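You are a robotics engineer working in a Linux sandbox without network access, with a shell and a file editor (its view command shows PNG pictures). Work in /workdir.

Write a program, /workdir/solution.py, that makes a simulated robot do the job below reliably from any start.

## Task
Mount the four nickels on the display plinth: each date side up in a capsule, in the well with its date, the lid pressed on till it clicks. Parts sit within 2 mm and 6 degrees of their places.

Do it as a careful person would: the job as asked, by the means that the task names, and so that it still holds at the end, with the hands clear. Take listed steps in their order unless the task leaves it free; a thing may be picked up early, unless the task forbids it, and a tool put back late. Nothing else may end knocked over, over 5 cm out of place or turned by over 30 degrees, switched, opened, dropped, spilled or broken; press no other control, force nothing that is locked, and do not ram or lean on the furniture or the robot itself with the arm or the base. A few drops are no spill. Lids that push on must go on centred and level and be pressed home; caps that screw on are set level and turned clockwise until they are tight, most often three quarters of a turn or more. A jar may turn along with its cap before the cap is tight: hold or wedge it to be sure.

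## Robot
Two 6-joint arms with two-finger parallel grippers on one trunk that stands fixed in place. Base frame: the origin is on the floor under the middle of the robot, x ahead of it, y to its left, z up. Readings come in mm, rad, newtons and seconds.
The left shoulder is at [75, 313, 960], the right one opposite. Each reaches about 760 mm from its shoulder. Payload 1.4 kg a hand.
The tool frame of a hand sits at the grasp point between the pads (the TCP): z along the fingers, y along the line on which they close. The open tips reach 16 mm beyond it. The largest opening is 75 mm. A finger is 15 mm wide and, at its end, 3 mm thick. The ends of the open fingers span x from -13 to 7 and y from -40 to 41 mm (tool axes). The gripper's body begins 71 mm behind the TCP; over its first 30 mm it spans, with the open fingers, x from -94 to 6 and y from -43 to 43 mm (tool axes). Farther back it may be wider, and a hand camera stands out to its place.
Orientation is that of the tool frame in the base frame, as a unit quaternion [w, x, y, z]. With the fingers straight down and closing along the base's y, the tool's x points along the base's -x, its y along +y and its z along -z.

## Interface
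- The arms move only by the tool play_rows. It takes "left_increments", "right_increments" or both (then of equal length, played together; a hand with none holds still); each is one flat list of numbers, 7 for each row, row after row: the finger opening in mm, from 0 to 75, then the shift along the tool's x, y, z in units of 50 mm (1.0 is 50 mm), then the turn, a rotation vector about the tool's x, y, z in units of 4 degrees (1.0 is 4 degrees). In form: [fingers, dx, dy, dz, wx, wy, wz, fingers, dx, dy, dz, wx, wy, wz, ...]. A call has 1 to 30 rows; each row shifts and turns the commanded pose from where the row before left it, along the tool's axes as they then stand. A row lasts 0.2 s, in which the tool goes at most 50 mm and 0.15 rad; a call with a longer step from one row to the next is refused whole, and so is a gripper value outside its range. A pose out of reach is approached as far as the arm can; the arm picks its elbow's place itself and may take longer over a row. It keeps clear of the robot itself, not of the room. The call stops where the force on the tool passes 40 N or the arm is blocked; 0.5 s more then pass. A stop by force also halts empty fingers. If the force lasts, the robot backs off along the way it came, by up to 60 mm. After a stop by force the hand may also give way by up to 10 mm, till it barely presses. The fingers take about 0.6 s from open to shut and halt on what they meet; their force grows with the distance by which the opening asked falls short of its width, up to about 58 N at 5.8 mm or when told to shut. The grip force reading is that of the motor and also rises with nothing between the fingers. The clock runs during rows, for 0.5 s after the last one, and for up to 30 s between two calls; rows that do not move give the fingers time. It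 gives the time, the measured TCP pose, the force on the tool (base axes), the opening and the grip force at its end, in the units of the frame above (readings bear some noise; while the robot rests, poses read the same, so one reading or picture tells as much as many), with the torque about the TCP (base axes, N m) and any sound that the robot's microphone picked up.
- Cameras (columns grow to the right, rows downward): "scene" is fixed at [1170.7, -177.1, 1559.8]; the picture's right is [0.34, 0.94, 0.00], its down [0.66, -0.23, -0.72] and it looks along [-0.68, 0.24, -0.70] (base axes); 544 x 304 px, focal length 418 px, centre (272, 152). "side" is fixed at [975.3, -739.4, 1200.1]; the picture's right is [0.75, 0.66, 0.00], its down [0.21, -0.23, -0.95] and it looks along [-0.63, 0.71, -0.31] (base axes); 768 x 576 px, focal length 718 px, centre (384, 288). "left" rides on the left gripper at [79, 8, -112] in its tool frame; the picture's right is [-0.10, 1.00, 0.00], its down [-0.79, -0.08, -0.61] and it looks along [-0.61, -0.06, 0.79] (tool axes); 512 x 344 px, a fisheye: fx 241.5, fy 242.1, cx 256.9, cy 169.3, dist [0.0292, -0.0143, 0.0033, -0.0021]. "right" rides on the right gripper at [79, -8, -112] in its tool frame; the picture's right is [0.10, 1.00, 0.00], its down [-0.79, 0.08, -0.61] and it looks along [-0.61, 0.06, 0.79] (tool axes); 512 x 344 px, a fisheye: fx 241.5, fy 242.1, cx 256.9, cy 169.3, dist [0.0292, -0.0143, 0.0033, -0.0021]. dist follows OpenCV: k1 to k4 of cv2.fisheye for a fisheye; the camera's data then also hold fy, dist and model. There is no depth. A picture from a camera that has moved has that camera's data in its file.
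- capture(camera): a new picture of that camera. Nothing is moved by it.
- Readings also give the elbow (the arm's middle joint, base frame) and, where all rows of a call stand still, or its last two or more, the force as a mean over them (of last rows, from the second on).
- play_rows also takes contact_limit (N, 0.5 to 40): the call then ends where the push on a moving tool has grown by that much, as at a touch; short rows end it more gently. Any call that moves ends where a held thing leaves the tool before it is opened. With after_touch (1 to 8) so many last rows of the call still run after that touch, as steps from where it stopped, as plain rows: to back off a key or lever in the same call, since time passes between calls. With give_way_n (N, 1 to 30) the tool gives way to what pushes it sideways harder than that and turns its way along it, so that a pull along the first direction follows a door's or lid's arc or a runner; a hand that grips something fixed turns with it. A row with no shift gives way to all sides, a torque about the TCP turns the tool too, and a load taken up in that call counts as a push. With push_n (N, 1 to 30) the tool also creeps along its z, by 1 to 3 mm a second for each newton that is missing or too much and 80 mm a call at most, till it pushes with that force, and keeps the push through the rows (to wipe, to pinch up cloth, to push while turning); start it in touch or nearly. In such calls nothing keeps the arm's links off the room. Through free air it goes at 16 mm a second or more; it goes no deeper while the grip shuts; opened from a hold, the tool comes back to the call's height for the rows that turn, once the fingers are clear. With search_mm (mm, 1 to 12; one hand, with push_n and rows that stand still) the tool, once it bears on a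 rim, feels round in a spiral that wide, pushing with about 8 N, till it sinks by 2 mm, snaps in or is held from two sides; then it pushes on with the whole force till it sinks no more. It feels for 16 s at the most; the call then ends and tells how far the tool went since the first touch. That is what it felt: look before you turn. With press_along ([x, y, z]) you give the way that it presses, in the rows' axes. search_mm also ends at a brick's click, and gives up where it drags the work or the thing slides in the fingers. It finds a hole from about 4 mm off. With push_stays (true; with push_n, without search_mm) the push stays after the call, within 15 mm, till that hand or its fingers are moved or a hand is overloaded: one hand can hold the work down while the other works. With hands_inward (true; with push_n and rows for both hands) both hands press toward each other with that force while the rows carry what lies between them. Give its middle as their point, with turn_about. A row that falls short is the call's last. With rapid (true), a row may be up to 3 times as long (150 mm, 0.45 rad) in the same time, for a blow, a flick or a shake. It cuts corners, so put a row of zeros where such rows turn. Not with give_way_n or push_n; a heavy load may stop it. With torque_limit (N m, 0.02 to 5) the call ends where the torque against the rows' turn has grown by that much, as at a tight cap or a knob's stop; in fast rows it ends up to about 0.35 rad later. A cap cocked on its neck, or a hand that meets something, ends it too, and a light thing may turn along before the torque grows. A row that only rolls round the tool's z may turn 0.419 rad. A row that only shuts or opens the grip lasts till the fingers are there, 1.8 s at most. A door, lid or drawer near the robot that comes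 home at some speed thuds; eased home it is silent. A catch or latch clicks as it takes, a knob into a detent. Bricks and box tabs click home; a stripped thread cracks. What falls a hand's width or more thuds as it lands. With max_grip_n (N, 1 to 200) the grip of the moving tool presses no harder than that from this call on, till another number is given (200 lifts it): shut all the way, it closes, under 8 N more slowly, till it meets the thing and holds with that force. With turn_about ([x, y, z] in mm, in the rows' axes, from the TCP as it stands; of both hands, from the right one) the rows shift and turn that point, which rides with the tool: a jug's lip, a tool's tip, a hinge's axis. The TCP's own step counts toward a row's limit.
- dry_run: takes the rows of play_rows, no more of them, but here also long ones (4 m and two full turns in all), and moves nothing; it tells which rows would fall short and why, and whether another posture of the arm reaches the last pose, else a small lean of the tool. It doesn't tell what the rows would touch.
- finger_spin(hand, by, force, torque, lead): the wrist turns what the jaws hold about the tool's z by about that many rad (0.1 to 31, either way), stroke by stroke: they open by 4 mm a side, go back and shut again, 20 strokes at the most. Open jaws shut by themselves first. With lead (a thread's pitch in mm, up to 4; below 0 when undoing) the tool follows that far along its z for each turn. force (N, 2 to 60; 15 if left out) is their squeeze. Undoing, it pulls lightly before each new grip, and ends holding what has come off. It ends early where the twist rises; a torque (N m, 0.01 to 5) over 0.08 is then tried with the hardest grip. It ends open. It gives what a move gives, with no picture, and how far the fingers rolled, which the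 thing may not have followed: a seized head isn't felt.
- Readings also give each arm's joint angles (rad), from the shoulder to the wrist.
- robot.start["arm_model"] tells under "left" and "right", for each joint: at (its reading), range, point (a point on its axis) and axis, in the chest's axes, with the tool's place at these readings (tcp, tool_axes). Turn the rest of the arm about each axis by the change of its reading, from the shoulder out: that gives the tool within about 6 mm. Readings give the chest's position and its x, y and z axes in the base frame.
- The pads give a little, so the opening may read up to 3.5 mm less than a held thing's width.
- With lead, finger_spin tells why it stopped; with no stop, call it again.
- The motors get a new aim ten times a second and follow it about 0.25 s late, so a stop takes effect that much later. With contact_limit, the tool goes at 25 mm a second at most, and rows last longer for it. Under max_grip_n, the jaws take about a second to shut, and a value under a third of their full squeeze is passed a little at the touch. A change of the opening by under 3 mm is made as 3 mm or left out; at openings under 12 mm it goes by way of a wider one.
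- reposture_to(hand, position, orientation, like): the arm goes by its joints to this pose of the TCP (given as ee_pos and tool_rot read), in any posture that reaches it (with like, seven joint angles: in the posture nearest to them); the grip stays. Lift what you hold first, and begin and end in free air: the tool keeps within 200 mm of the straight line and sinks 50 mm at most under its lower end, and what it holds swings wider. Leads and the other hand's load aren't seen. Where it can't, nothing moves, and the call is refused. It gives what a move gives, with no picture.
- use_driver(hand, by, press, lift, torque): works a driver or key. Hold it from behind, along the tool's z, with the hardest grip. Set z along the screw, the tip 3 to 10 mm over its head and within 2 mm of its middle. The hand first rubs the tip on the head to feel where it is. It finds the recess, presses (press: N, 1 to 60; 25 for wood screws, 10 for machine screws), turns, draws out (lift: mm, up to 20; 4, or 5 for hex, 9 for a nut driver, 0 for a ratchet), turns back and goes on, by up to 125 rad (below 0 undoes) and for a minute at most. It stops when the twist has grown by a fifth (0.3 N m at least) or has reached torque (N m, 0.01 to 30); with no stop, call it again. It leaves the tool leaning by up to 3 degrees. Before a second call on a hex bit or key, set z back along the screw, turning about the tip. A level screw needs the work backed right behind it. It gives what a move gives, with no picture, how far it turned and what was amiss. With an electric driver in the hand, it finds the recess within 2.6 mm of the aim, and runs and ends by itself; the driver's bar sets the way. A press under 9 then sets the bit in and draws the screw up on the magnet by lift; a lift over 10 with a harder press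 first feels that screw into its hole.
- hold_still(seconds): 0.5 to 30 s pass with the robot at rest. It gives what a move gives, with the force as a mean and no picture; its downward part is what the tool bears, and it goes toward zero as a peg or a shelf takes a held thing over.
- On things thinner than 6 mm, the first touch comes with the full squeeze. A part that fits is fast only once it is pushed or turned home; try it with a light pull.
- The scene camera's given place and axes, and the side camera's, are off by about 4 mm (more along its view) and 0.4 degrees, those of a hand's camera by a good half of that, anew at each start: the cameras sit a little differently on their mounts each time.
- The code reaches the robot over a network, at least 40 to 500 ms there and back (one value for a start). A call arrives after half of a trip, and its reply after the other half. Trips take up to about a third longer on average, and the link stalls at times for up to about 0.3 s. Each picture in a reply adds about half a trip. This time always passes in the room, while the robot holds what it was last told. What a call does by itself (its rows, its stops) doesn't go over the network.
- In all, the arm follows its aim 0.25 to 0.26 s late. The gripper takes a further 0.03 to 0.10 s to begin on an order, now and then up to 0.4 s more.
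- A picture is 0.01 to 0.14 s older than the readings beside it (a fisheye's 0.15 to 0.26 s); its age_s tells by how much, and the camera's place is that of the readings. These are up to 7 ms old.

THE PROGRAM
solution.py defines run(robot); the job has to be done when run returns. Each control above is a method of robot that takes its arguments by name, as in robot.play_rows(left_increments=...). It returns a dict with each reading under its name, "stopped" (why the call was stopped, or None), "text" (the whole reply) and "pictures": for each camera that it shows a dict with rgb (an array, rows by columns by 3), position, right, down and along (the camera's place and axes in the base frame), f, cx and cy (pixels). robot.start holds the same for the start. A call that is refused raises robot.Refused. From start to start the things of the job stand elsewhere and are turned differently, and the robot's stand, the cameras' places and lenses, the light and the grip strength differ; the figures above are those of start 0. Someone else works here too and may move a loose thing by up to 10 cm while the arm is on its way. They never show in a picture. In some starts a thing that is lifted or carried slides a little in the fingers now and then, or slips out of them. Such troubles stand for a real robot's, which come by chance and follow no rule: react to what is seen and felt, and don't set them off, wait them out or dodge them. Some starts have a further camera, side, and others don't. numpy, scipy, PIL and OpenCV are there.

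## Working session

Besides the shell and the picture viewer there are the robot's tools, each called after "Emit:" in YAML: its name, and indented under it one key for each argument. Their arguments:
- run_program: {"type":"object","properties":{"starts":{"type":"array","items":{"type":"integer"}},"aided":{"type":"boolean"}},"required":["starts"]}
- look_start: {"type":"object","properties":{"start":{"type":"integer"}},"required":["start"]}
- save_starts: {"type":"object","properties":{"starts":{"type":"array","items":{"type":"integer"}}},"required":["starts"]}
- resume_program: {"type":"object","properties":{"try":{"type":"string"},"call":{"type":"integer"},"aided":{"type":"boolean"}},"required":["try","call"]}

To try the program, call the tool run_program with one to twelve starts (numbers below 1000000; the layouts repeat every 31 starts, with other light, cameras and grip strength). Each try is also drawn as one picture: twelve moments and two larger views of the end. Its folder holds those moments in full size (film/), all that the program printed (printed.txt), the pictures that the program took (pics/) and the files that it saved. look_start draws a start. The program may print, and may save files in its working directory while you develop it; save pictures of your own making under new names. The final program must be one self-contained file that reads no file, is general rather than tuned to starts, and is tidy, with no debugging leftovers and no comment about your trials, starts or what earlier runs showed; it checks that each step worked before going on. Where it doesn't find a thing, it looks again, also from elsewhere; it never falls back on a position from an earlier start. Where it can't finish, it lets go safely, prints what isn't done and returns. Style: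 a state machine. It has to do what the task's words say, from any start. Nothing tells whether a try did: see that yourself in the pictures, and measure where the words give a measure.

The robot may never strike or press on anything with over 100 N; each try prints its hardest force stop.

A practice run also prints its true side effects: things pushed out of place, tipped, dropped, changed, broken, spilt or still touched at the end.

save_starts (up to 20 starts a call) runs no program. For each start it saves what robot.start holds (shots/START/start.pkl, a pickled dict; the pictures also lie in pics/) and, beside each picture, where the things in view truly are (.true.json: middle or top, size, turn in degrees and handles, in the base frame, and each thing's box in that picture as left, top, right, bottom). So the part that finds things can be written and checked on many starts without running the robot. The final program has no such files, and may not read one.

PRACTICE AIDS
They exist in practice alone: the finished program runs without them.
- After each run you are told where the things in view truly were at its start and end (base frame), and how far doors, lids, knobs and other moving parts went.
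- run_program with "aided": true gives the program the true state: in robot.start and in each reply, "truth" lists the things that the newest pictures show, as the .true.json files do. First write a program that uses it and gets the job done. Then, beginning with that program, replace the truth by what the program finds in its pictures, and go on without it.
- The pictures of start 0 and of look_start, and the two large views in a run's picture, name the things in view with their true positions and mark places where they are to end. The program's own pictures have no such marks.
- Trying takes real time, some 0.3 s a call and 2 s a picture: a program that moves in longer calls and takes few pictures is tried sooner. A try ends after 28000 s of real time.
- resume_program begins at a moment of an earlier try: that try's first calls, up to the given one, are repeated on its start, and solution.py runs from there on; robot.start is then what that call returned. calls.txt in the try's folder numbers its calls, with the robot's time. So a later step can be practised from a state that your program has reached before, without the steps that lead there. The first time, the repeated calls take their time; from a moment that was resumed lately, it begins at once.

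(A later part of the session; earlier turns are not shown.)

```bash
cd /workdir; cat src/h_job.py
```

```text
# ------------------------------------------------------------------ the job

CARRY_HEIGHT = TABLE_HEIGHT + 50
CHECK_HEIGHT = TABLE_HEIGHT + 40
HIGH = TABLE_HEIGHT + 130
MOST_TRIM = 5.5         # an aim farther off its goal would lean on what is in the way
PATIENCE = 7            # setbacks in a row before a well, or the job, is given up


class Well:
    def __init__(self, seat):
        self.seat, self.coin, self.stack, self.presses = seat, None, [], 0
        self.clicked = self.closed = self.given_up = False

    def wants(self):
        return (CAPSULE, COIN, LID, None)[len(self.stack)]

    def place_for(self, kind):
        """Capsules go in the middle of the well, the rest in the middle of the capsule."""
        return np.r_[(self.seat if kind is CAPSULE else self.stack[0].place)[:2], kind.ends]


class Errand:
    """One part's way with one arm: to its well, or to a place where it can be taken up again."""

    def __init__(self, arm, part, well, board, place):
        self.arm, self.part, self.well, self.board, self.place = arm, part, well, board, place
        self.nudges = self.searches = 0
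        self.missed_at, self.pressed = None, False


class Job:
    """The state machine: each state is a method that gives the next one."""

    def __init__(self, robot):
        self.robot = robot
        self.arms = [Arm(robot, "left"), Arm(robot, "right")]
        self.boards = [Board(name) for name in ("plinth", "coin", "capsule", "lid")]
        self.plinth, self.coin_board = self.boards[:2]
        self.table = Board("table")     # carries the parts that have strayed
        self.table.pose = level(0, 0, 0)
        self.coins = list(self.coin_board.parts)
        self.wells = [Well(seat) for seat in ROW]
        self.seen = {}                  # the boards' poses as the scene camera gives them
        self.home = self.active = self.errand = self.earlier = self.latest = None
        self.calibrated = False
        self.slides = self.setbacks = 0     # since the job last got further
        self.pushes = 0

    def parts(self):
        return [part for board in self.boards + [self.table] for part in board.parts]

    def hulls(self):
        """Where the scene camera should see each board and each part."""
        things = {board: transform(pose, board.hull()) for board, pose in self.seen.items()}
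        for part in self.parts():
            things[part] = transform(self.seen.get(part.board, part.board.pose), part.kind.hull() + part.place)
        return things

    # ---- moving about

    def retract(self, arm):
        arm.travel(arm.toward(arm.pose()[:3, 3], 440), max(CARRY_HEIGHT + 20, arm.pose()[2, 3]))
        arm.rise(TABLE_HEIGHT + 150)
        arm.realign()

    def park(self):
        arm = self.active
        if arm:
            self.retract(arm)
            arm.use(UPRIGHT)
            arm.move(arm.joints_for(np.array([250, arm.base[1] + 150 * arm.side, TABLE_HEIGHT + 205])))
        self.active = None

    def ready(self, arm, stance):
        """Parks the other arm and brings this one into a stance."""
        if self.active is not arm:
            self.park()
        elif arm.stance is not stance:
            self.retract(arm)
        self.active = arm
        if arm.stance is not stance:
            angle = arm.side * min(arm.side * heading(arm.pose()[:3, 3] - arm.base), 0.1)
            arm.use(stance)
            arm.move(arm.joints_for(np.r_[arm.base[:2] + 420 * np.array([np.cos(angle), np.sin(angle)]), HIGH]))

    def look(self, arm, board, span=0, doubtful=None):
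        """A hand's picture in which the board has been located, leaving a doubtful part aside; None if it is not there."""
        view = arm.view()
        bare = view.hidden.copy()
        if arm.held:
            view.hide(transform(inverse(arm.mount) @ frame(arm.held_at, arm.stance.level), arm.held.kind.hull()))
        if doubtful:
            view.hide(transform(inverse(arm.camera()) @ frame(doubtful.position()), doubtful.kind.hull()), 6)
        if board is self.table:
            for other in sorted(self.boards, key=lambda other: -other.gap(arm.pose()[:3, 3])) if span else ():
                if other.gap(arm.pose()[:3, 3]) < 90:
                    locate(arm, other, view, 25 if arm.sure else 80, 6)
        elif locate(arm, board, view, span) or not span and locate(arm, board, view, 15, 3):
            note_dates(arm, board, view)
        else:
            return None
        view.hidden = bare
        return view

    def find(self, arm, board):
        """Looks for a board from high above: from several sides of where it was, then all over the table."""
        last = board.pose
        arm.rise(HIGH)
        for offset in ((0, 70, 0), (-70, 0, 0), (0, -70, 0)):
            arm.travel(last[:3, 3] + np.multiply(offset, (1, arm.side, 1)), HIGH + 20)
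            if locate(arm, board, arm.view(), 150, 90 if board.labels else 44):
                return
        for y in (-150, 50, 250) if self.setbacks else ():
            board.pose = level(540, y * arm.side, flat(last)[2])
            arm.travel(board.pose[:3, 3], HIGH + 20)
            if locate(arm, board, arm.view(), 200, 180):
                return
        board.pose = last
        raise Trouble(f"the {board.name} board is not seen")

    def visit(self, arm, board, place):
        """Brings the tip over a place of a board and sees where the board is."""
        if board is self.table and not arm.sure:
            self.visit(arm, max(self.boards, key=lambda other: arm.spare(other.pose[:3, 3])), np.zeros(3))
        for _ in range(5):
            expected, low = transform(board.pose, place), arm.sure
            arm.travel(expected, CARRY_HEIGHT if low else HIGH)
            view = self.look(arm, board, 110)
            if view is None:
                self.find(arm, board)
            elif low and length(transform(board.pose, place) - expected) < 25:
                return view
        raise Trouble(f"the {board.name} board is not seen steadily")

    def steer(self, arm, board, place, across, heights, point=None):
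        """Settles until the camera sees the tip, or another point of the tool, near enough to a place of the board."""
        def near():
            miss[:] = arm.pose(point)[:3, 3] - transform(board.pose, place)
            say("MISS", miss @ board.pose[:3, :3])  # DEV
            return length(miss[:2]) < across + slack and heights[0] - slack < miss[2] < heights[1] + slack + lands

        miss, trim = np.zeros(3), arm.trim
        for attempt in range(20):
            slack, lands = 0.04 * attempt, np.clip(0.3 * (attempt - 6), 0, 2.5) if arm.held else 0
            arm.settle(transform(board.pose, place), point)
            found = near()
            if found:
                view = self.look(arm, board)
                if view is None:
                    raise Trouble(f"the {board.name} board is no longer seen")
                found = near()
            gain = max(0.25, 0.7 / (1 + attempt)) * np.array([1, 1, not heights[0] < miss[2] < heights[1] or across > 3])
            arm.trim = np.clip(arm.trim - gain * miss, -MOST_TRIM, MOST_TRIM)
            if found:
                return view
            if attempt > 2 and length(miss) > 7:
                break
        arm.trim, arm.adrift = trim, True
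        raise Trouble("the hand does not settle")

    def rub(self, arm, part, shift):
        """Draws a part along by shift, in its board's frame, with the shut fingertips on its middle."""
        board, top = part.board, part.place + part.kind.height * UP
        arm.opening = 3.0
        self.steer(arm, board, top + 8 * UP, 2, (-2.5, 2.5))
        shift = board.pose[:3, :3] @ shift
        way = shift / max(length(shift), 0.5)
        arm.touch(transform(board.pose, top), 2)
        aim = arm.exert(arm.joints_for(arm.pose()[:3, 3] + shift + way), way - 2 * UP)
        arm.play([*np.linspace(arm.aim, aim, 7 + int(length(shift) / 3)), aim])
        say("RUB", shift, arm.pose()[:3, 3] - transform(board.pose, top))  # DEV
        arm.rise(CHECK_HEIGHT)
        arm.grip(part.kind.gape)

    def straddle(self, arm, part):
        """Sets the open fingertips down around a stray part. Which way up a lid lies is felt by the height of its middle."""
        middle = None
        if part.kind is LID:
            arm.grip(3)
            arm.touch(part.position() - 2 * UP, 1.5)
            middle = arm.read("ee_pos")[2]
            arm.rise(arm.pose()[2, 3] + 12)
            arm.grip(LID.gape)
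        sight(arm, part, self.steer(arm, self.table, part.place + 3 * UP, 1.2, (-3, 3)))
        arm.touch(part.position() - (0 if middle is None else 2) * UP, 1.5)
        part.place[2] = arm.pose()[2, 3] - TABLE_HEIGHT
        if middle is not None:
            say("FELT", middle - arm.read("ee_pos")[2], part.flipped, truth(part))  # DEV
            part.flipped = middle - arm.read("ee_pos")[2] < 2.7

    def way_out(self, arm, part):
        """The first stretch of a short way for a stray part to where the open fingers have room; zeros if they have it."""
        def gaps(points):
            return np.min([board.gap(points) for board in beside]
                          + [np.linalg.norm((points - centre)[..., :2], axis=-1) - radius for centre, radius in discs], 0)

        def merit(shift):
            return min(gaps(spot + shift + fingers).min(), 9) + min(arm.spare(spot + shift), 0) - 0.05 * length(shift) + 2 * (not shift.any())

        spot = part.position()
        beside = [board for board in self.boards if board.gap(spot) > 0]
        discs = [(other.position(), other.kind.radius) for other in self.parts() if other is not part]
        discs += [(transform(board.pose, post), 9) for board in self.boards for post in board.posts]
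        across = arm.pose()[:3, 1] * (1, 1, 0)
        fingers = np.array([side * (part.kind.gape / 2 + 4) * across + back * np.cross(across, UP)
                            for side in (-1, 1) for back in (-10, 0, 15, 30)])
        shifts = [size * np.array([np.cos(angle), np.sin(angle), 0]) for size in range(0, 90, 8) for angle in np.radians(range(0, 360, 15))]
        least = min(gaps(spot), part.kind.radius) - 1
        if self.plinth not in beside:
            shifts = [shift for shift in shifts if not self.plinth.gap(spot + shift * (1.2 + 10 / max(length(shift), 1)))]
        shift = max((shift for shift in shifts if gaps(np.linspace(spot, spot + shift, 12)).min() > least), key=merit)
        return shift * min(1.2, 40 / max(length(shift), 1))

    def anvil(self, arm, part):
        """The board and the vacant post on which an arm can turn a part over; None if there is none, or it was tried enough."""
        posts = [(arm.spare(transform(board.pose, post)), board, post) for board in self.boards for post in board.posts
                 if not board.parts_at(post)]
        spare, *best = max(posts, key=lambda found: min(found[0], 50), default=(0,))
        return best if spare > 5 and part.turns < 6 else None

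    def free_spot(self, arm):
        """The middle of a free patch of table among the boards, within an arm's easy reach."""
        centres = np.array([board.pose[:2, 3] for board in self.boards])
        low, high = centres.min(0) - (0, 30), centres.max(0) + (100, 30)
        spots = np.array([(x, y, TABLE_HEIGHT) for x in np.arange(low[0], high[0], 8) for y in np.arange(low[1], high[1], 8)])
        gaps = np.min([Room(self.latest, self.seen).gap_at(spots)] + [board.gap(spots) for board in self.boards], 0)
        spare = np.array([arm.spare(spot) for spot in spots])
        say("FREE", *[x[np.argmax(np.minimum(gaps, 70) + np.minimum(spare - 40, 0) + np.minimum(250 - spare, 0))] for x in (spots, gaps, spare)])  # DEV
        return spots[np.argmax(np.minimum(gaps, 70) + np.minimum(spare - 40, 0) + np.minimum(250 - spare, 0))]

    def plausible(self, stray):
        """What lies on the plinth lies high, and an empty well is not the underside of a part."""
        there = transform(inverse(self.plinth.pose), stray.position())
        in_well = min(length((there - seat)[:2]) for seat in ROW) < 6
        return self.plinth.gap(stray.position()) > 0 or there[2] > 10 and not (stray.flipped and in_well)

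    def picture(self, camera):
        reply = self.robot.capture(camera=camera)
        trace("picture", self.arms[0], reply)  # DEV
        return View(reply["pictures"][camera])

    def spare(self, position):
        return max(arm.spare(position) for arm in self.arms)

    def well_spare(self, well):
        return self.spare(transform(self.plinth.pose, well.seat))

    # ---- states: finding things

    def survey(self):
        view = View(self.robot.start["pictures"]["scene"])
        orders = (self.boards, self.boards[:2] + self.boards[:1:-1])
        found = max((find_boards(view, view.pose, order, []) for order in orders),
                    key=lambda found: sum(score for score, _ in found.values()))
        for board, (score, pose) in found.items():
            board.pose = self.seen[board] = pose
        self.latest, self.earlier = view, (view, self.hulls())
        return self.calibrate

    def calibrate(self):
        """Finds where each hand's camera sits, with a light board behind the dark fingers."""
        for arm in sorted(self.arms, key=lambda arm: arm.spare(self.plinth.pose[:3, 3])):
            self.ready(arm, OVERHEAD)
            tries = []
            for board in sorted(self.boards[1:], key=lambda board: -arm.spare(board.pose[:3, 3])):
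                arm.travel(board.pose[:3, 3], HIGH)
                tries.append(arm.calibrate())
                if tries[-1][0] > 0.8:
                    break
            arm.mount = max(tries, key=lambda found: found[0])[1]
        self.calibrated = True
        return self.inspect

    def inspect(self):
        """Sees with a hand's camera where the plinth lies for the arms."""
        arm = max(self.arms, key=lambda arm: arm.spare(self.plinth.pose[:3, 3]))
        self.ready(arm, OVERHEAD)
        arm.opening = 75.0
        self.visit(arm, self.plinth, PLINTH_TOP * UP)
        return self.decide

    def read_dates(self):
        """Pairs each well with the coin whose label looks the same."""
        for sharpness, offset in ((0.9, 35), (1.2, -30), (1.4, 20)):
            for board, k in itertools.product((self.plinth, self.coin_board), (1, 2, 0, 3)):
                if board.dates[k][0] < sharpness:
                    place = board.labels[k] + (0, offset, 0)
                    arm = max(self.arms, key=lambda arm: min(arm.spare(transform(board.pose, place)), 0) + (arm is self.active))
                    self.ready(arm, OVERHEAD)
                    arm.opening = 75.0
                    self.visit(arm, board, place)
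            order, lead = pair_dates(self.plinth, self.coin_board)
            if lead > 0.15:
                for well, k in zip(self.wells, order):
                    well.coin = self.coins[k]
                return self.decide
        raise Trouble("the dates cannot be read")
< truncated lines 301-540 >
... place moves with it when another moves it."""
        self.park()
        view = self.latest = self.picture("scene")
        for board in self.boards:
            poses = (follow(view, board, self.seen[board], span, turn) for span, turn in ((25, 6), (140, 44), (400, 180)))
            pose = next((pose for pose in poses if pose is not None), None)
            if pose is None:
                continue
            if board is self.plinth and self.home is not None and apart(pose, self.seen[board]) > 25:
                self.home = self.home + flat(pose) - flat(self.seen[board])
            if apart(pose, board.pose) > 40:
                board.pose = pose
            self.seen[board] = pose
        return view

    def track(self, arm, expected):
        """Follows the plinth with the scene camera while an arm moves it; tells whether it shows."""
        plinth, before, view = self.plinth, self.seen[self.plinth], self.picture("scene")
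        for hull in arm.limbs():
            view.hide(transform(inverse(view.pose), hull))
        found = follow(view, plinth, expected, 22, 10)
        self.seen[plinth] = expected if found is None else found
        plinth.pose = level(*flat(plinth.pose) + flat(self.seen[plinth]) - flat(before))
        return found is not None

    def review(self):
        """Clears the hand after it has moved the plinth, and sees where that has got to."""
        self.active.rise(CARRY_HEIGHT)
        home, self.home = self.home, None
        offset = flat(self.seen[self.plinth]) - flat(self.plinth.pose)
        self.earlier = self.overview(), self.hulls()
        self.home, self.plinth.pose = home, level(*flat(self.seen[self.plinth]) - offset)

    def slide(self):
        """Slides the plinth, no farther than it must, to where the arms reach the wells that wait."""
        plinth = self.plinth
        self.slides += 1
        room = Room(self.overview(), self.seen)
        self.home = room.start if self.home is None else self.home
        offset = room.start - flat(plinth.pose)
        need = Need([well.seat for well in self.waiting()], [(arm.base[:2] + offset[:2], arm.reach - 4) for arm in self.arms])
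        margin, goal = room.best_pose(need, self.home)
        say("SLIDE", margin, (goal - room.start) * (1, 1, 57.3), "offset", offset)  # DEV
        if margin < need.margin(*room.start) + 2:
            return self.inspect
        pinch, stance = self.choose_pinch([level(*pose - offset) for pose in np.linspace(room.start, goal, 7)], room)
        arm = pinch.arm
        self.ready(arm, stance)
        arm.opening = min(75.0, pinch.width + 20)
        self.visit(arm, plinth, pinch.place)
        self.steer(arm, plinth, pinch.place + 16 * UP, 4, (-4, 4))
        self.steer(arm, plinth, pinch.place + 6 * UP, 2.5, (-2, 2))
        arm.touch(transform(plinth.pose, pinch.place), 1.5)
        arm.grip(0, max_grip_n=200)
        say("PINCH", arm.hand, pinch.place, pinch.width, np.degrees(stance.tilt), stance.roll, arm.read("opening"), arm.now()[2])  # DEV
        try:
            self.tow(arm, pinch, goal, lambda pose: need.margin(*pose) > min(margin - 2, 9))
            arm.move(arm.now(), pace=10)
        except (Trouble, self.robot.Refused) as trouble:
            print(f"The hold on the plinth ended early: {trouble}")
            say("TOW", trouble)  # DEV
        arm.grip(min(75.0, arm.read("opening") + 16))
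        self.review()
        reached = need.margin(*flat(self.seen[plinth]))
        say("SLID", reached, leeway(self.home, *flat(self.seen[plinth])))  # DEV
        if apart(self.seen[plinth], level(*goal)) < apart(level(*room.start), level(*goal)) - 15:
            self.slides = min(self.slides, 1)
        return self.slide if reached < min(margin - 5, 2) and self.slides < 4 else self.inspect

    def choose_pinch(self, path, room):
        """The hold that is firmest and lasts longest along the path, and the stance that takes it."""
        best = ((0,), None, None)
        for arm, well, tilt in itertools.product(self.arms, self.empty_wells(), (36, 42, 46)):
            for side in [(0, -1, 0)] + [(np.sign(well.seat[0]), 0, 0)] * (well in self.wells[1:-1]):
                pinch = Pinch(arm, well.seat, np.array(side, float), self.plinth)
                stances = list(itertools.takewhile(bool, (pinch.stance(pose, tilt) for pose in path)))
                if len(stances) > 1 and room.gap_at(transform(level(*room.start), pinch.outside)) > 0:
                    elbow = arm.solve(transform(path[0], pinch.place), stances[0])[2]
                    merit = (min(len(stances), 3), elbow > EASY_ELBOW, pinch.width, len(stances), min(elbow, 0.9), -abs(tilt - 42))
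                    best = max(best, (merit, pinch, stances[0]), key=lambda option: option[0])
        if best[1] is None:
            raise Trouble("the plinth is out of reach")
        return best[1:]

    def tow(self, arm, pinch, goal, enough):
        """Draws the held plinth straight toward goal, stroke by stroke, until it is far enough or the hold gives."""
        def left():
            gap = goal - flat(self.seen[self.plinth])
            return np.r_[gap[:2], GYRATION * wrap(gap[2])]

        plinth, pull, whole, gripped, blind = self.plinth, 3.5, left(), arm.read("opening"), 0
        for _ in range(int(length(whole) / 6) + 8):
            before, seen, hand = left(), self.seen[plinth], arm.pose()
            if enough(flat(seen)) or length(before) < 3 or blind > 3 or not pinch.width - 7 < arm.read("opening") < gripped + 0.7:
                break
            step = before - whole * max(0, (before @ whole / length(whole) - STROKE) / length(whole))
            step *= min(1, 1.3 * STROKE / length(step))
            way = step / length(step)
            target = level(*flat(plinth.pose) + step / (1, 1, GYRATION)) @ inverse(plinth.pose) @ hand
            joints = arm.chain.solve(frame(target[:3, 3], tool_turn(heading(target[:3, 2]), arm.stance.tilt)), arm.now(), arm.tip)
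            if not arm.manages(joints):
                break
            force = pull * way * (1, 1, 0)
            torque = (pull * GYRATION * way[2] + np.cross(plinth.pose[:3, 3] - hand[:3, 3], force)[2]) * UP
            aim = arm.exert(joints, force - 1.2 * UP, torque)
            arm.play(arm.ramp([aim], 8) + [aim])
            carried = [level(*pose[:2, 3], heading(pose[:3, 2])) for pose in (arm.pose(), hand)]
            expected = level(*flat(seen) + flat(carried[0] @ inverse(carried[1]) @ plinth.pose) - flat(plinth.pose))
            blind = 0 if self.track(arm, expected) else blind + 1
            say("TOW", pull, step, before - left(), "blind", blind, (flat(expected) - flat(self.seen[plinth])) * (1, 1, 80),  # DEV
                "z", arm.pose()[2, 3] - 760, arm.read("opening"), (1e3 * (arm.aim - arm.joints())).round())  # DEV
            pull = np.clip(pull + 0.1 * (0.7 * step - (before - left())) @ way + 0.3 * (length(before - left()) < 2), 2, 8.5)

    def restore(self):
        """Pushes the plinth back toward its own place."""
        plinth, room = self.plinth, Room(self.overview(), self.seen)
        say("RESTORE", leeway(self.home, *room.start), (room.start - self.home) * (1, 1, 57.3))  # DEV
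        if leeway(self.home, *room.start) > 6 or self.pushes >= 6:
            return self.finish
        self.pushes += 1
        offset = room.start - flat(plinth.pose)
        choice = room.best_push({arm: (arm.base[:2] + offset[:2], arm.reach_in(PUSHING) - 6) for arm in self.arms}, self.home)
        if choice is None:
            return self.finish
        arm, push, distance, goal = choice
        say("PUSH", arm.hand, push.place, distance, (flat(goal) - self.home) * (1, 1, 57.3))  # DEV
        self.ready(arm, PUSHING)
        arm.opening, start = 3.0, push.start(plinth.pose, arm.base)
        self.visit(arm, plinth, start)
        self.steer(arm, plinth, start + 28 * UP, 2.5, (-4, 4))
        arm.touch(transform(plinth.pose, start), 1.5)
        try:
            self.shove(arm, push, distance, goal, room)
            arm.move(arm.joints_near(arm.pose()[:3, 3] + plinth.pose[:3, :3] @ (4 * UP - 8 * push.inward), 0), pace=10)
        except (Trouble, self.robot.Refused) as trouble:
            print(f"The push on the plinth ended early: {trouble}")
            say("SHOVE", trouble)  # DEV
        self.review()
        return self.restore

    def shove(self, arm, push, distance, goal, room):
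        """Slides the fingertips along the table, stroke by stroke, as long as that brings the plinth nearer to goal."""
        plinth, force, floor, blind = self.plinth, 1.0, arm.pose()[2, 3], 0
        for _ in range(int(distance / 6) + 8):
            seen, hand, inward = self.seen[plinth], arm.pose()[:3, 3], plinth.pose[:3, :3] @ push.inward
            ahead, lifted = seen @ push.motion(STROKE), hand[2] > floor + 5
            if (apart(ahead, goal) > apart(seen, goal) or leeway(self.home, *flat(seen)) > 20
                    or room.clearance(ahead) < min(2, room.clearance(seen)) or blind > 4 or hand[2] > floor + 13):
                break
            standoff = (transform(plinth.pose, push.place) - hand) @ inward
            target = transform(plinth.pose @ push.motion(0 if lifted else STROKE), push.place - standoff * push.inward)
            joints = arm.solve(np.r_[target[:2], min(hand[2], floor)], PUSHING)
            if not arm.manages(joints):
                break
            aim = arm.exert(joints, (1 if lifted else force) * inward - 2.2 * UP)
            arm.play(arm.ramp([aim], 8) + [aim])
            gone = length((arm.pose()[:3, 3] - hand)[:2])
            blind = 0 if self.track(arm, seen @ push.motion(max(0, gone - max(0, standoff - 10)))) else blind + 1
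            say("SHOVE", force, standoff, gone, (flat(self.seen[plinth]) - flat(seen)) * (1, 1, 80), "model", (flat(seen @ push.motion(gone)) - flat(seen)) * (1, 1, 80),  # DEV
                blind, "z", arm.pose()[2, 3] - 760, (1e3 * (arm.aim - arm.joints())).round())  # DEV
            if not lifted:
                force = np.clip(force + 0.12 * (0.8 * STROKE - gone), 1, 8)

    # ---- states: after trouble

    def recover(self):
        """Gets the hand free, then takes the work up again or gives it up."""
        arm, errand = self.active, self.errand
        if arm:
            if arm.held and not arm.grips(arm.held.kind):
                errand.missed_at, arm.held = arm.pose(arm.held_at)[:3, 3], None
            if not arm.held and arm.read("opening") > 8:
                arm.grip(min(75, arm.read("opening") + 10))
            arm.rise(max(CARRY_HEIGHT, arm.pose()[2, 3]))
            if arm.adrift:
                self.retract(arm)
        holds = arm and arm.held
        if self.setbacks > PATIENCE:
            if errand is None or errand.well.given_up:
                return self.finish
            errand.well.given_up, self.setbacks = True, 0
            return self.put_back if holds else self.decide
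        if holds:
            return self.turn_over if errand.part.flipped else self.put
        if self.setbacks % 2 == 0 or errand is None:
            self.overview()
        if errand is None:
            return self.inspect if self.calibrated else self.calibrate
        if errand.part not in self.parts():
            return self.seek if errand.searches < 2 else self.decide
        return self.check if errand.part.board is errand.board is not self.table else self.decide

    def seek(self):
        """Looks for a part that has gone astray: where the scene has changed, then all along its way."""
        errand = self.errand
        part, missed_at, origin = errand.part, errand.missed_at, errand.part.position()
        errand.searches += 1
        way = np.linspace(missed_at, origin, int(length(missed_at - origin) / 80) + 2)
        spots = [(spot, 28) for spot in new_spots(*self.earlier, self.overview(), self.hulls(), way)]
        spots += [(spot, 75) for spot in way] + [(missed_at + 80 * np.array([np.cos(angle), np.sin(angle), 0]), 100)
                                                 for angle in np.radians(np.arange(0, 360, 72))]
        known = [(other.board, other.place, other.kind) for other in self.parts()]
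        known += [(self.boards[-1], post - COIN.height * UP, COIN) for post in self.boards[-1].posts]     # as wide as a coin
        for spot, span in spots:
            arm = errand.arm if errand.arm.spare(spot) > -40 else max(self.arms, key=lambda arm: arm.spare(spot))
            if arm.solve(arm.toward(np.r_[spot[:2], HIGH - 40], arm.reach - 40), OVERHEAD) is None:
                continue
            self.ready(arm, OVERHEAD)
            arm.opening = 75.0
            arm.travel(spot, HIGH - 40)
            view = self.look(arm, self.table, span)
            wells = [(self.plinth, seat + CAPSULE.ends * UP, CAPSULE) for seat in ROW if span > 30]
            for board, place, kind in known + wells:
                view.hide(transform(inverse(arm.camera()) @ board.pose @ frame(place), kind.hull()), 2)
            stray = Part(part.kind, self.table, (*spot[:2], BOARD_TOP))
            if scan(arm, stray, view, span) and self.plausible(stray):
                say("FOUND", stray.place, truth(stray))  # DEV
                for board, place, within in ((errand.board, errand.place, 9), (part.board, part.place, 4)):
                    there = transform(inverse(board.pose), stray.position())
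                    if board is not self.table and length((there - place)[:2]) < within and there[2] > place[2] - 8:
                        part.lay(board, (*there[:2], place[2]))
                        return self.check if board is errand.board else self.decide
                part.lay(self.table, stray.place)
                return self.decide
        if length((missed_at - transform(errand.board.pose, errand.place))[:2]) < 12:
            part.lay(errand.board, errand.place)
            return self.check
        raise Trouble(f"the {part.kind.name} is not found")

    # ---- states: the end

    def finish(self):
        """Lays down what a hand may still hold, and clears the hands."""
        arm = self.active
        if arm and arm.held:
            arm.touch(arm.pose()[:3, 3] * (1, 1, 0) + (TABLE_HEIGHT + 12) * UP, 2)
            kind, arm.held = arm.held.kind, None
            arm.grip(kind.gape)
            arm.rise(CARRY_HEIGHT)
        self.park()
        say("DONE")  # DEV
        return None

    def report(self):
        for number, well in enumerate(self.wells, 1):
            if not well.closed:
                lack = f"has no {well.wants().name}" if well.wants() else "has a lid that is not pressed home"
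                print(f"Not done: well {number} {lack}.")
        if self.home is not None and leeway(self.home, *flat(self.seen[self.plinth])) < 0:
            print("Not done: the plinth is not back in its place.")
        if all(well.closed for well in self.wells):
            print("All four nickels are mounted.")
```

```bash
cd /workdir; sed -n 298,545p src/h_job.py; cat src/z_run.py; cat w/drv.py
```

```text
                    well.coin = self.coins[k]
                return self.decide
        raise Trouble("the dates cannot be read")

    # ---- states: choosing the next step

    def decide(self):
        self.errand = None
        for arm in self.arms:
            arm.reach = arm.reach_in(OVERHEAD)
        work = self.waiting()
        say("DECIDE", [round(arm.reach) for arm in self.arms], [round(self.well_spare(well)) for well in self.wells])  # DEV
        if not work:
            return self.finish if self.home is None else self.restore
        untouched = self.home is None and not self.plinth.parts
        if self.empty_wells() and self.slides < 4 and min(map(self.well_spare, work)) < (4 if untouched else -4):
            return self.slide
        if self.wells[0].coin is None:
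            return self.read_dates
        options = [option for well in work for option in self.options(well)]
        if not options:
            work[0].given_up = self.setbacks > 2
            raise Trouble(f"no {work[0].wants().name} is within reach")
        self.errand = min(options, key=lambda option: option[0])[1]
        return self.pick if self.errand.well.wants() else self.press

    def waiting(self):
        return [well for well in self.wells if not (well.closed or well.given_up)]

    def empty_wells(self):
        return [well for well in self.wells if not self.plinth.parts_at(well.seat)]

    def reaching(self, position):
        """The arms that reach a position with ease, else the one that just does."""
        return [arm for arm in self.arms if arm.spare(position) >= np.clip(self.spare(position), -RESERVE, 0)]

    def options(self, well):
        """The errands that bring the well's next part to it or nearer, each with its rank."""
        kind, workers = well.wants(), self.reaching(transform(self.plinth.pose, well.seat))
        if kind is None:
            for arm in workers:
                yield (-1, arm is not self.active), Errand(arm, well.stack[-1], well, self.plinth, well.place_for(LID))
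        for part in self.parts():
            if part.kind is not kind or part.board is self.plinth or kind is COIN and part is not well.coin or any(
                    other.place[2] + other.kind.hollow > part.place[2] + 1 for other in part.board.parts_at(part.place) if other is not part):
                continue
            for arm in self.reaching(part.position()):
                if part.flipped and not self.anvil(arm, part):
                    continue
                ease = (arm is not self.active, self.well_spare(well), -arm.spare(part.position()))
                if arm in workers:
                    yield (9 if part.picks > 9 else part.board.name == kind.name, *ease), Errand(arm, part, well, self.plinth, well.place_for(kind))
                    continue
                for post in self.coin_board.posts:
                    shared = min(other.spare(transform(self.coin_board.pose, post)) for other in self.arms)
                    below = self.coin_board.parts_at(post)
                    if shared > 0 and (not below or kind is not COIN and all(other.kind is COIN for other in below)):
                        place = post + (sum(other.kind.height for other in below) - kind.hollow) * UP
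                        yield (2 + len(below), *ease, -shared), Errand(arm, part, well, self.coin_board, place)

    # ---- states: handling parts

    def pick(self):
        arm, part = self.errand.arm, self.errand.part
        kind, board = part.kind, part.board
        part.picks += 1
        say("PICK", kind.name, arm.hand, board.name, part.place, "spare", arm.spare(part.position()))  # DEV
        self.ready(arm, OVERHEAD)
        arm.opening = kind.gape
        view = self.visit(arm, board, part.place)
        seen = scan(arm, part, view, 25) if board is self.table else sight(arm, part, view)
        if arm.spare(part.position()) < -RESERVE:
            raise Trouble(f"the {kind.name} is out of reach")
        seen |= sight(arm, part, self.steer(arm, board, part.place + (kind.height + 7) * UP, 4, (-4, 4)))
        if seen and board is self.table and part.rubs < 4 and self.way_out(arm, part).any():
            return self.clear
        for again in (True, True, False) if seen and board is not self.table else (False,):
            if board is self.table:
                self.straddle(arm, part)
                if part.flipped and not self.anvil(arm, part):
                    raise Trouble(f"the {kind.name} lies upside down")
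            else:
                sight(arm, part, self.steer(arm, board, part.place + kind.grip * UP, 1.5, (-1.0, 0.6)))
            arm.grip(0, max_grip_n=20)
            arm.held_at = transform(inverse(arm.pose((0, 0, 0))), part.position()) * (1, 0, 1)
            say("HELD", arm.stance.level.T @ (arm.held_at - arm.tip), arm.read("opening"), truth(part))  # DEV
            if arm.grips(kind) and not (again and arm.held_height() + kind.grip > 2):
                arm.held, arm.clicked, self.errand.well.presses = part, False, 0
                board.parts.remove(part)
                arm.rise(CARRY_HEIGHT)
                return self.turn_over if part.flipped else self.put
            arm.grip(kind.gape)
        board.parts.remove(part)
        self.errand.missed_at = part.position()
        raise Trouble(f"the {kind.name} is not gripped")

    def clear(self):
        """Draws a stray part away from what would be in the fingers' way."""
        arm, part = self.errand.arm, self.errand.part
        part.rubs += 1
        shift = self.way_out(arm, part)
        self.rub(arm, part, shift)
        part.place = part.place + 0.7 * shift
        return self.pick

    def turn_over(self):
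        """Cocks the loosely held part on the edge of a post, leans it past upright and lets it topple onto the table."""
        errand = self.errand
        arm, part = errand.arm, errand.part
        anvil = self.anvil(arm, part)
        if anvil is None:
            return self.put_back
        board, post = anvil
        self.ready(arm, OVERHEAD)
        self.visit(arm, board, post)
        front = arm.pose()[:3, 0] * (1, 1, 0) @ board.pose[:3, :3]
        edge = post + (board.post_radius + 4.5) * front / length(front)
        self.steer(arm, board, edge + 9 * UP, 4, (-4, 4), arm.held_at)
        self.steer(arm, board, edge + 3 * UP, 1.2, (-2, 2), arm.held_at)
        arm.grip(0, max_grip_n=3)
        below = arm.pose()[:3, 3] - 0.65 * part.kind.radius * UP
        for force in (1, 3, 5):
            arm.touch(below, force)
        arm.rise(CARRY_HEIGHT)
        arm.picture(); say("COCKED", board.name, post, held_truth(arm, part))  # DEV
        spot = self.free_spot(arm)
        self.ready(arm, PUSHING)
        self.visit(arm, self.table, spot - TABLE_HEIGHT * UP)
        arm.use(TIPPING)
        away = (spot - arm.base) * (1, 1, 0)
        arm.move(arm.joints_for(spot + 15 * away / length(away) + 60 * UP))
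        arm.rise(TABLE_HEIGHT + 32)
        arm.picture(); say("TIPPED", arm.pose()[:3, 3], held_truth(arm, part))  # DEV
        arm.held, errand.missed_at = None, spot
        part.flipped, part.turns, part.other_likeness = False, part.turns + 1, part.likeness
        arm.grip(part.kind.gape)
        arm.rise(CARRY_HEIGHT)
        return self.seek

    def put(self):
        errand = self.errand
        arm, part, board, place = errand.arm, errand.part, errand.board, errand.place
        mounts = board is self.plinth
        release = np.r_[place[:2], part.kind.released + arm.held_height() if mounts else place[2] + 0.7]
        say("PUT", part.kind.name, arm.hand, board.name, release, "spare", arm.spare(transform(board.pose, place)))  # DEV
        self.ready(arm, OVERHEAD)
        release = release + inject(self)  # DEV
        sight_held(arm, self.visit(arm, board, place))
        arm.reach = arm.reach_in(OVERHEAD)
        if arm.spare(transform(board.pose, place)) < (-8 if self.empty_wells() and self.slides < 4 else -RESERVE) and board is not part.board:
            self.setbacks += 1
            return self.put_back
        sight_held(arm, self.steer(arm, board, release + 9 * UP, 4, (-4, 4), arm.held_at))
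        self.steer(arm, board, release, 0.6 if mounts else 1.2, (-2.0, 1.0), arm.held_at)
        arm.held = None
        part.lay(board, place)
        arm.grip(part.kind.gape)
        arm.rise(CHECK_HEIGHT)
        return self.check

    def put_back(self):
        errand = self.errand
        self.errand = Errand(errand.arm, errand.part, errand.well, errand.part.board, errand.part.place)
        return self.put

    def check(self):
        """Sees whether the part that was let go lies in its seat."""
        errand = self.errand
        arm, part, board, well = errand.arm, errand.part, errand.board, errand.well
        self.ready(arm, OVERHEAD)
        arm.opening = part.kind.gape
        near = length(arm.pose()[:3, 3] - part.position()) < 45
        view = near and self.look(arm, board, doubtful=part) or self.visit(arm, board, part.place)
        in_capsule = board is self.plinth and part.kind is COIN
        if in_capsule and sight(arm, well.stack[0], view):
            errand.place = well.place_for(COIN)
        gone = in_capsule and looks_empty(arm, well.stack[0], view)
        seen = not gone and (sight(arm, part, view) or scan(arm, part, view, 14))
        off = length((part.place - errand.place)[:2])
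        say("CHECK", part.kind.name, seen, part.place - errand.place, truth(part))  # DEV
        well.stack = [other for other in well.stack if other is not part]
        well.clicked |= arm.clicked and part.kind is LID and board is self.plinth
        if gone or not (seen or in_capsule or errand.searches or well.clicked):
            board.parts.remove(part)
            errand.missed_at = part.position()
            raise Trouble(f"the {part.kind.name} is not seen in its place")
        if board is self.plinth:
            allowed = part.kind.snug + 0.2 * self.setbacks + (0.8 if errand.nudges else 0)
            sits = well.clicked or off < allowed and well.presses < 2 and (seen or errand.nudges or self.setbacks > 3)
            if sits or errand.nudges > 3 and off < 2.5:
                well.stack.append(part)
                well.closed = errand.pressed
                if well.closed or part.kind is not LID:
                    self.slides = self.setbacks = 0
                return self.decide
            if in_capsule and errand.nudges < 4 and off < 10:
                return self.nudge
        if board is self.plinth or off > 7:
            board.parts.remove(part)
            part.lay(self.table, part.position() - TABLE_HEIGHT * UP)
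            raise Trouble(f"the {part.kind.name} does not sit in its place")
        return self.decide

    def nudge(self):
        """Rubs a coin that may lie askew toward its seat."""
        errand = self.errand
        arm, coin = errand.arm, errand.part
        errand.nudges += 1
        gap = (errand.place - coin.place) * (1, 1, 0)
        self.rub(arm, coin, gap)
        coin.place = (coin.place + errand.place) / 2 if length(gap) > 3 else errand.place
        return self.check

    def press(self):
        """Presses the lid home with the shut fingertips, harder until it clicks."""
        arm, well = self.errand.arm, self.errand.well
        top = well.place_for(LID) + LID.height * UP
        if arm is not self.active or length(arm.pose()[:3, 3] - transform(self.plinth.pose, top)) > 40:
            self.ready(arm, OVERHEAD)
            self.visit(arm, self.plinth, top)
        arm.opening, arm.clicked = 3.0, well.clicked
        well.presses += 1
        self.steer(arm, self.plinth, top + 11 * UP, 1.5, (-3, 2.5))
        joints = arm.joints_for(transform(self.plinth.pose, top))
        way = 0.4 * arm.pose()[:3, 2] * (1, 1, 0) - UP
        for force in (1, 6, 10, 13, 16, 19, 22):
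            aim = arm.exert(joints, force * way)
            arm.play(arm.ramp([aim], 6) + [aim])
            if arm.clicked and force > 12:
                break
        say("PRESS", force, arm.clicked, (1e3 * (arm.aim - arm.joints())).round())  # DEV
        arm.move(joints, pace=10)
        arm.rise(CHECK_HEIGHT)
        if not arm.clicked:
            raise Trouble("the lid does not click")
        well.clicked, self.errand.pressed = True, True
        arm.grip(LID.gape)
        return self.check

    # ---- states: sliding the plinth

    def overview(self):
        """Parks the arms and follows the boards with the scene camera. The plinth's own place moves with it when another moves it."""
        self.park()
        view = self.latest = self.picture("scene")
        for board in self.boards:
            poses = (follow(view, board, self.seen[board], span, turn) for span, turn in ((25, 6), (140, 44), (400, 180)))
            pose = next((pose for pose in poses if pose is not None), None)


def run(robot):
    job = Job(robot)
    state = job.survey
    while state:
        try:
            state = state()
        except (Trouble, robot.Refused) as trouble:
            print(f"Setback in {state.__name__}: {trouble}")
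            job.setbacks += 1
            state = job.recover if job.setbacks < 2 * PATIENCE else None
    job.report()
import traceback
def run(robot):
    robot=Counted(robot)
    try:
        job=restore(robot,RESUME) if RESUME else Job(robot)
        n=0;globals()["job"]=job
        exec(open('/workdir/w/hook.py').read(),globals())
        state=getattr(job,globals().get('STATE') or job.resume) if RESUME else job.survey
        while state:
            if state.__name__ not in('survey','decide','finish','calibrate'):checkpoint(job,state)
            if stop(job,state):break
            try: state=state()
            except (Trouble,robot.Refused) as t:
                say("TROUBLE",state.__name__,t);print(state.__name__,str(t)[:60]);n+=1
                job.setbacks+=1
                state=job.recover if job.setbacks<2*PATIENCE and n<MAXT else None
        job.report()
    except Exception: say("CRASH",traceback.format_exc()[-600:].replace('\n','|'));print(traceback.format_exc()[-100:])
    finally: dump()
```

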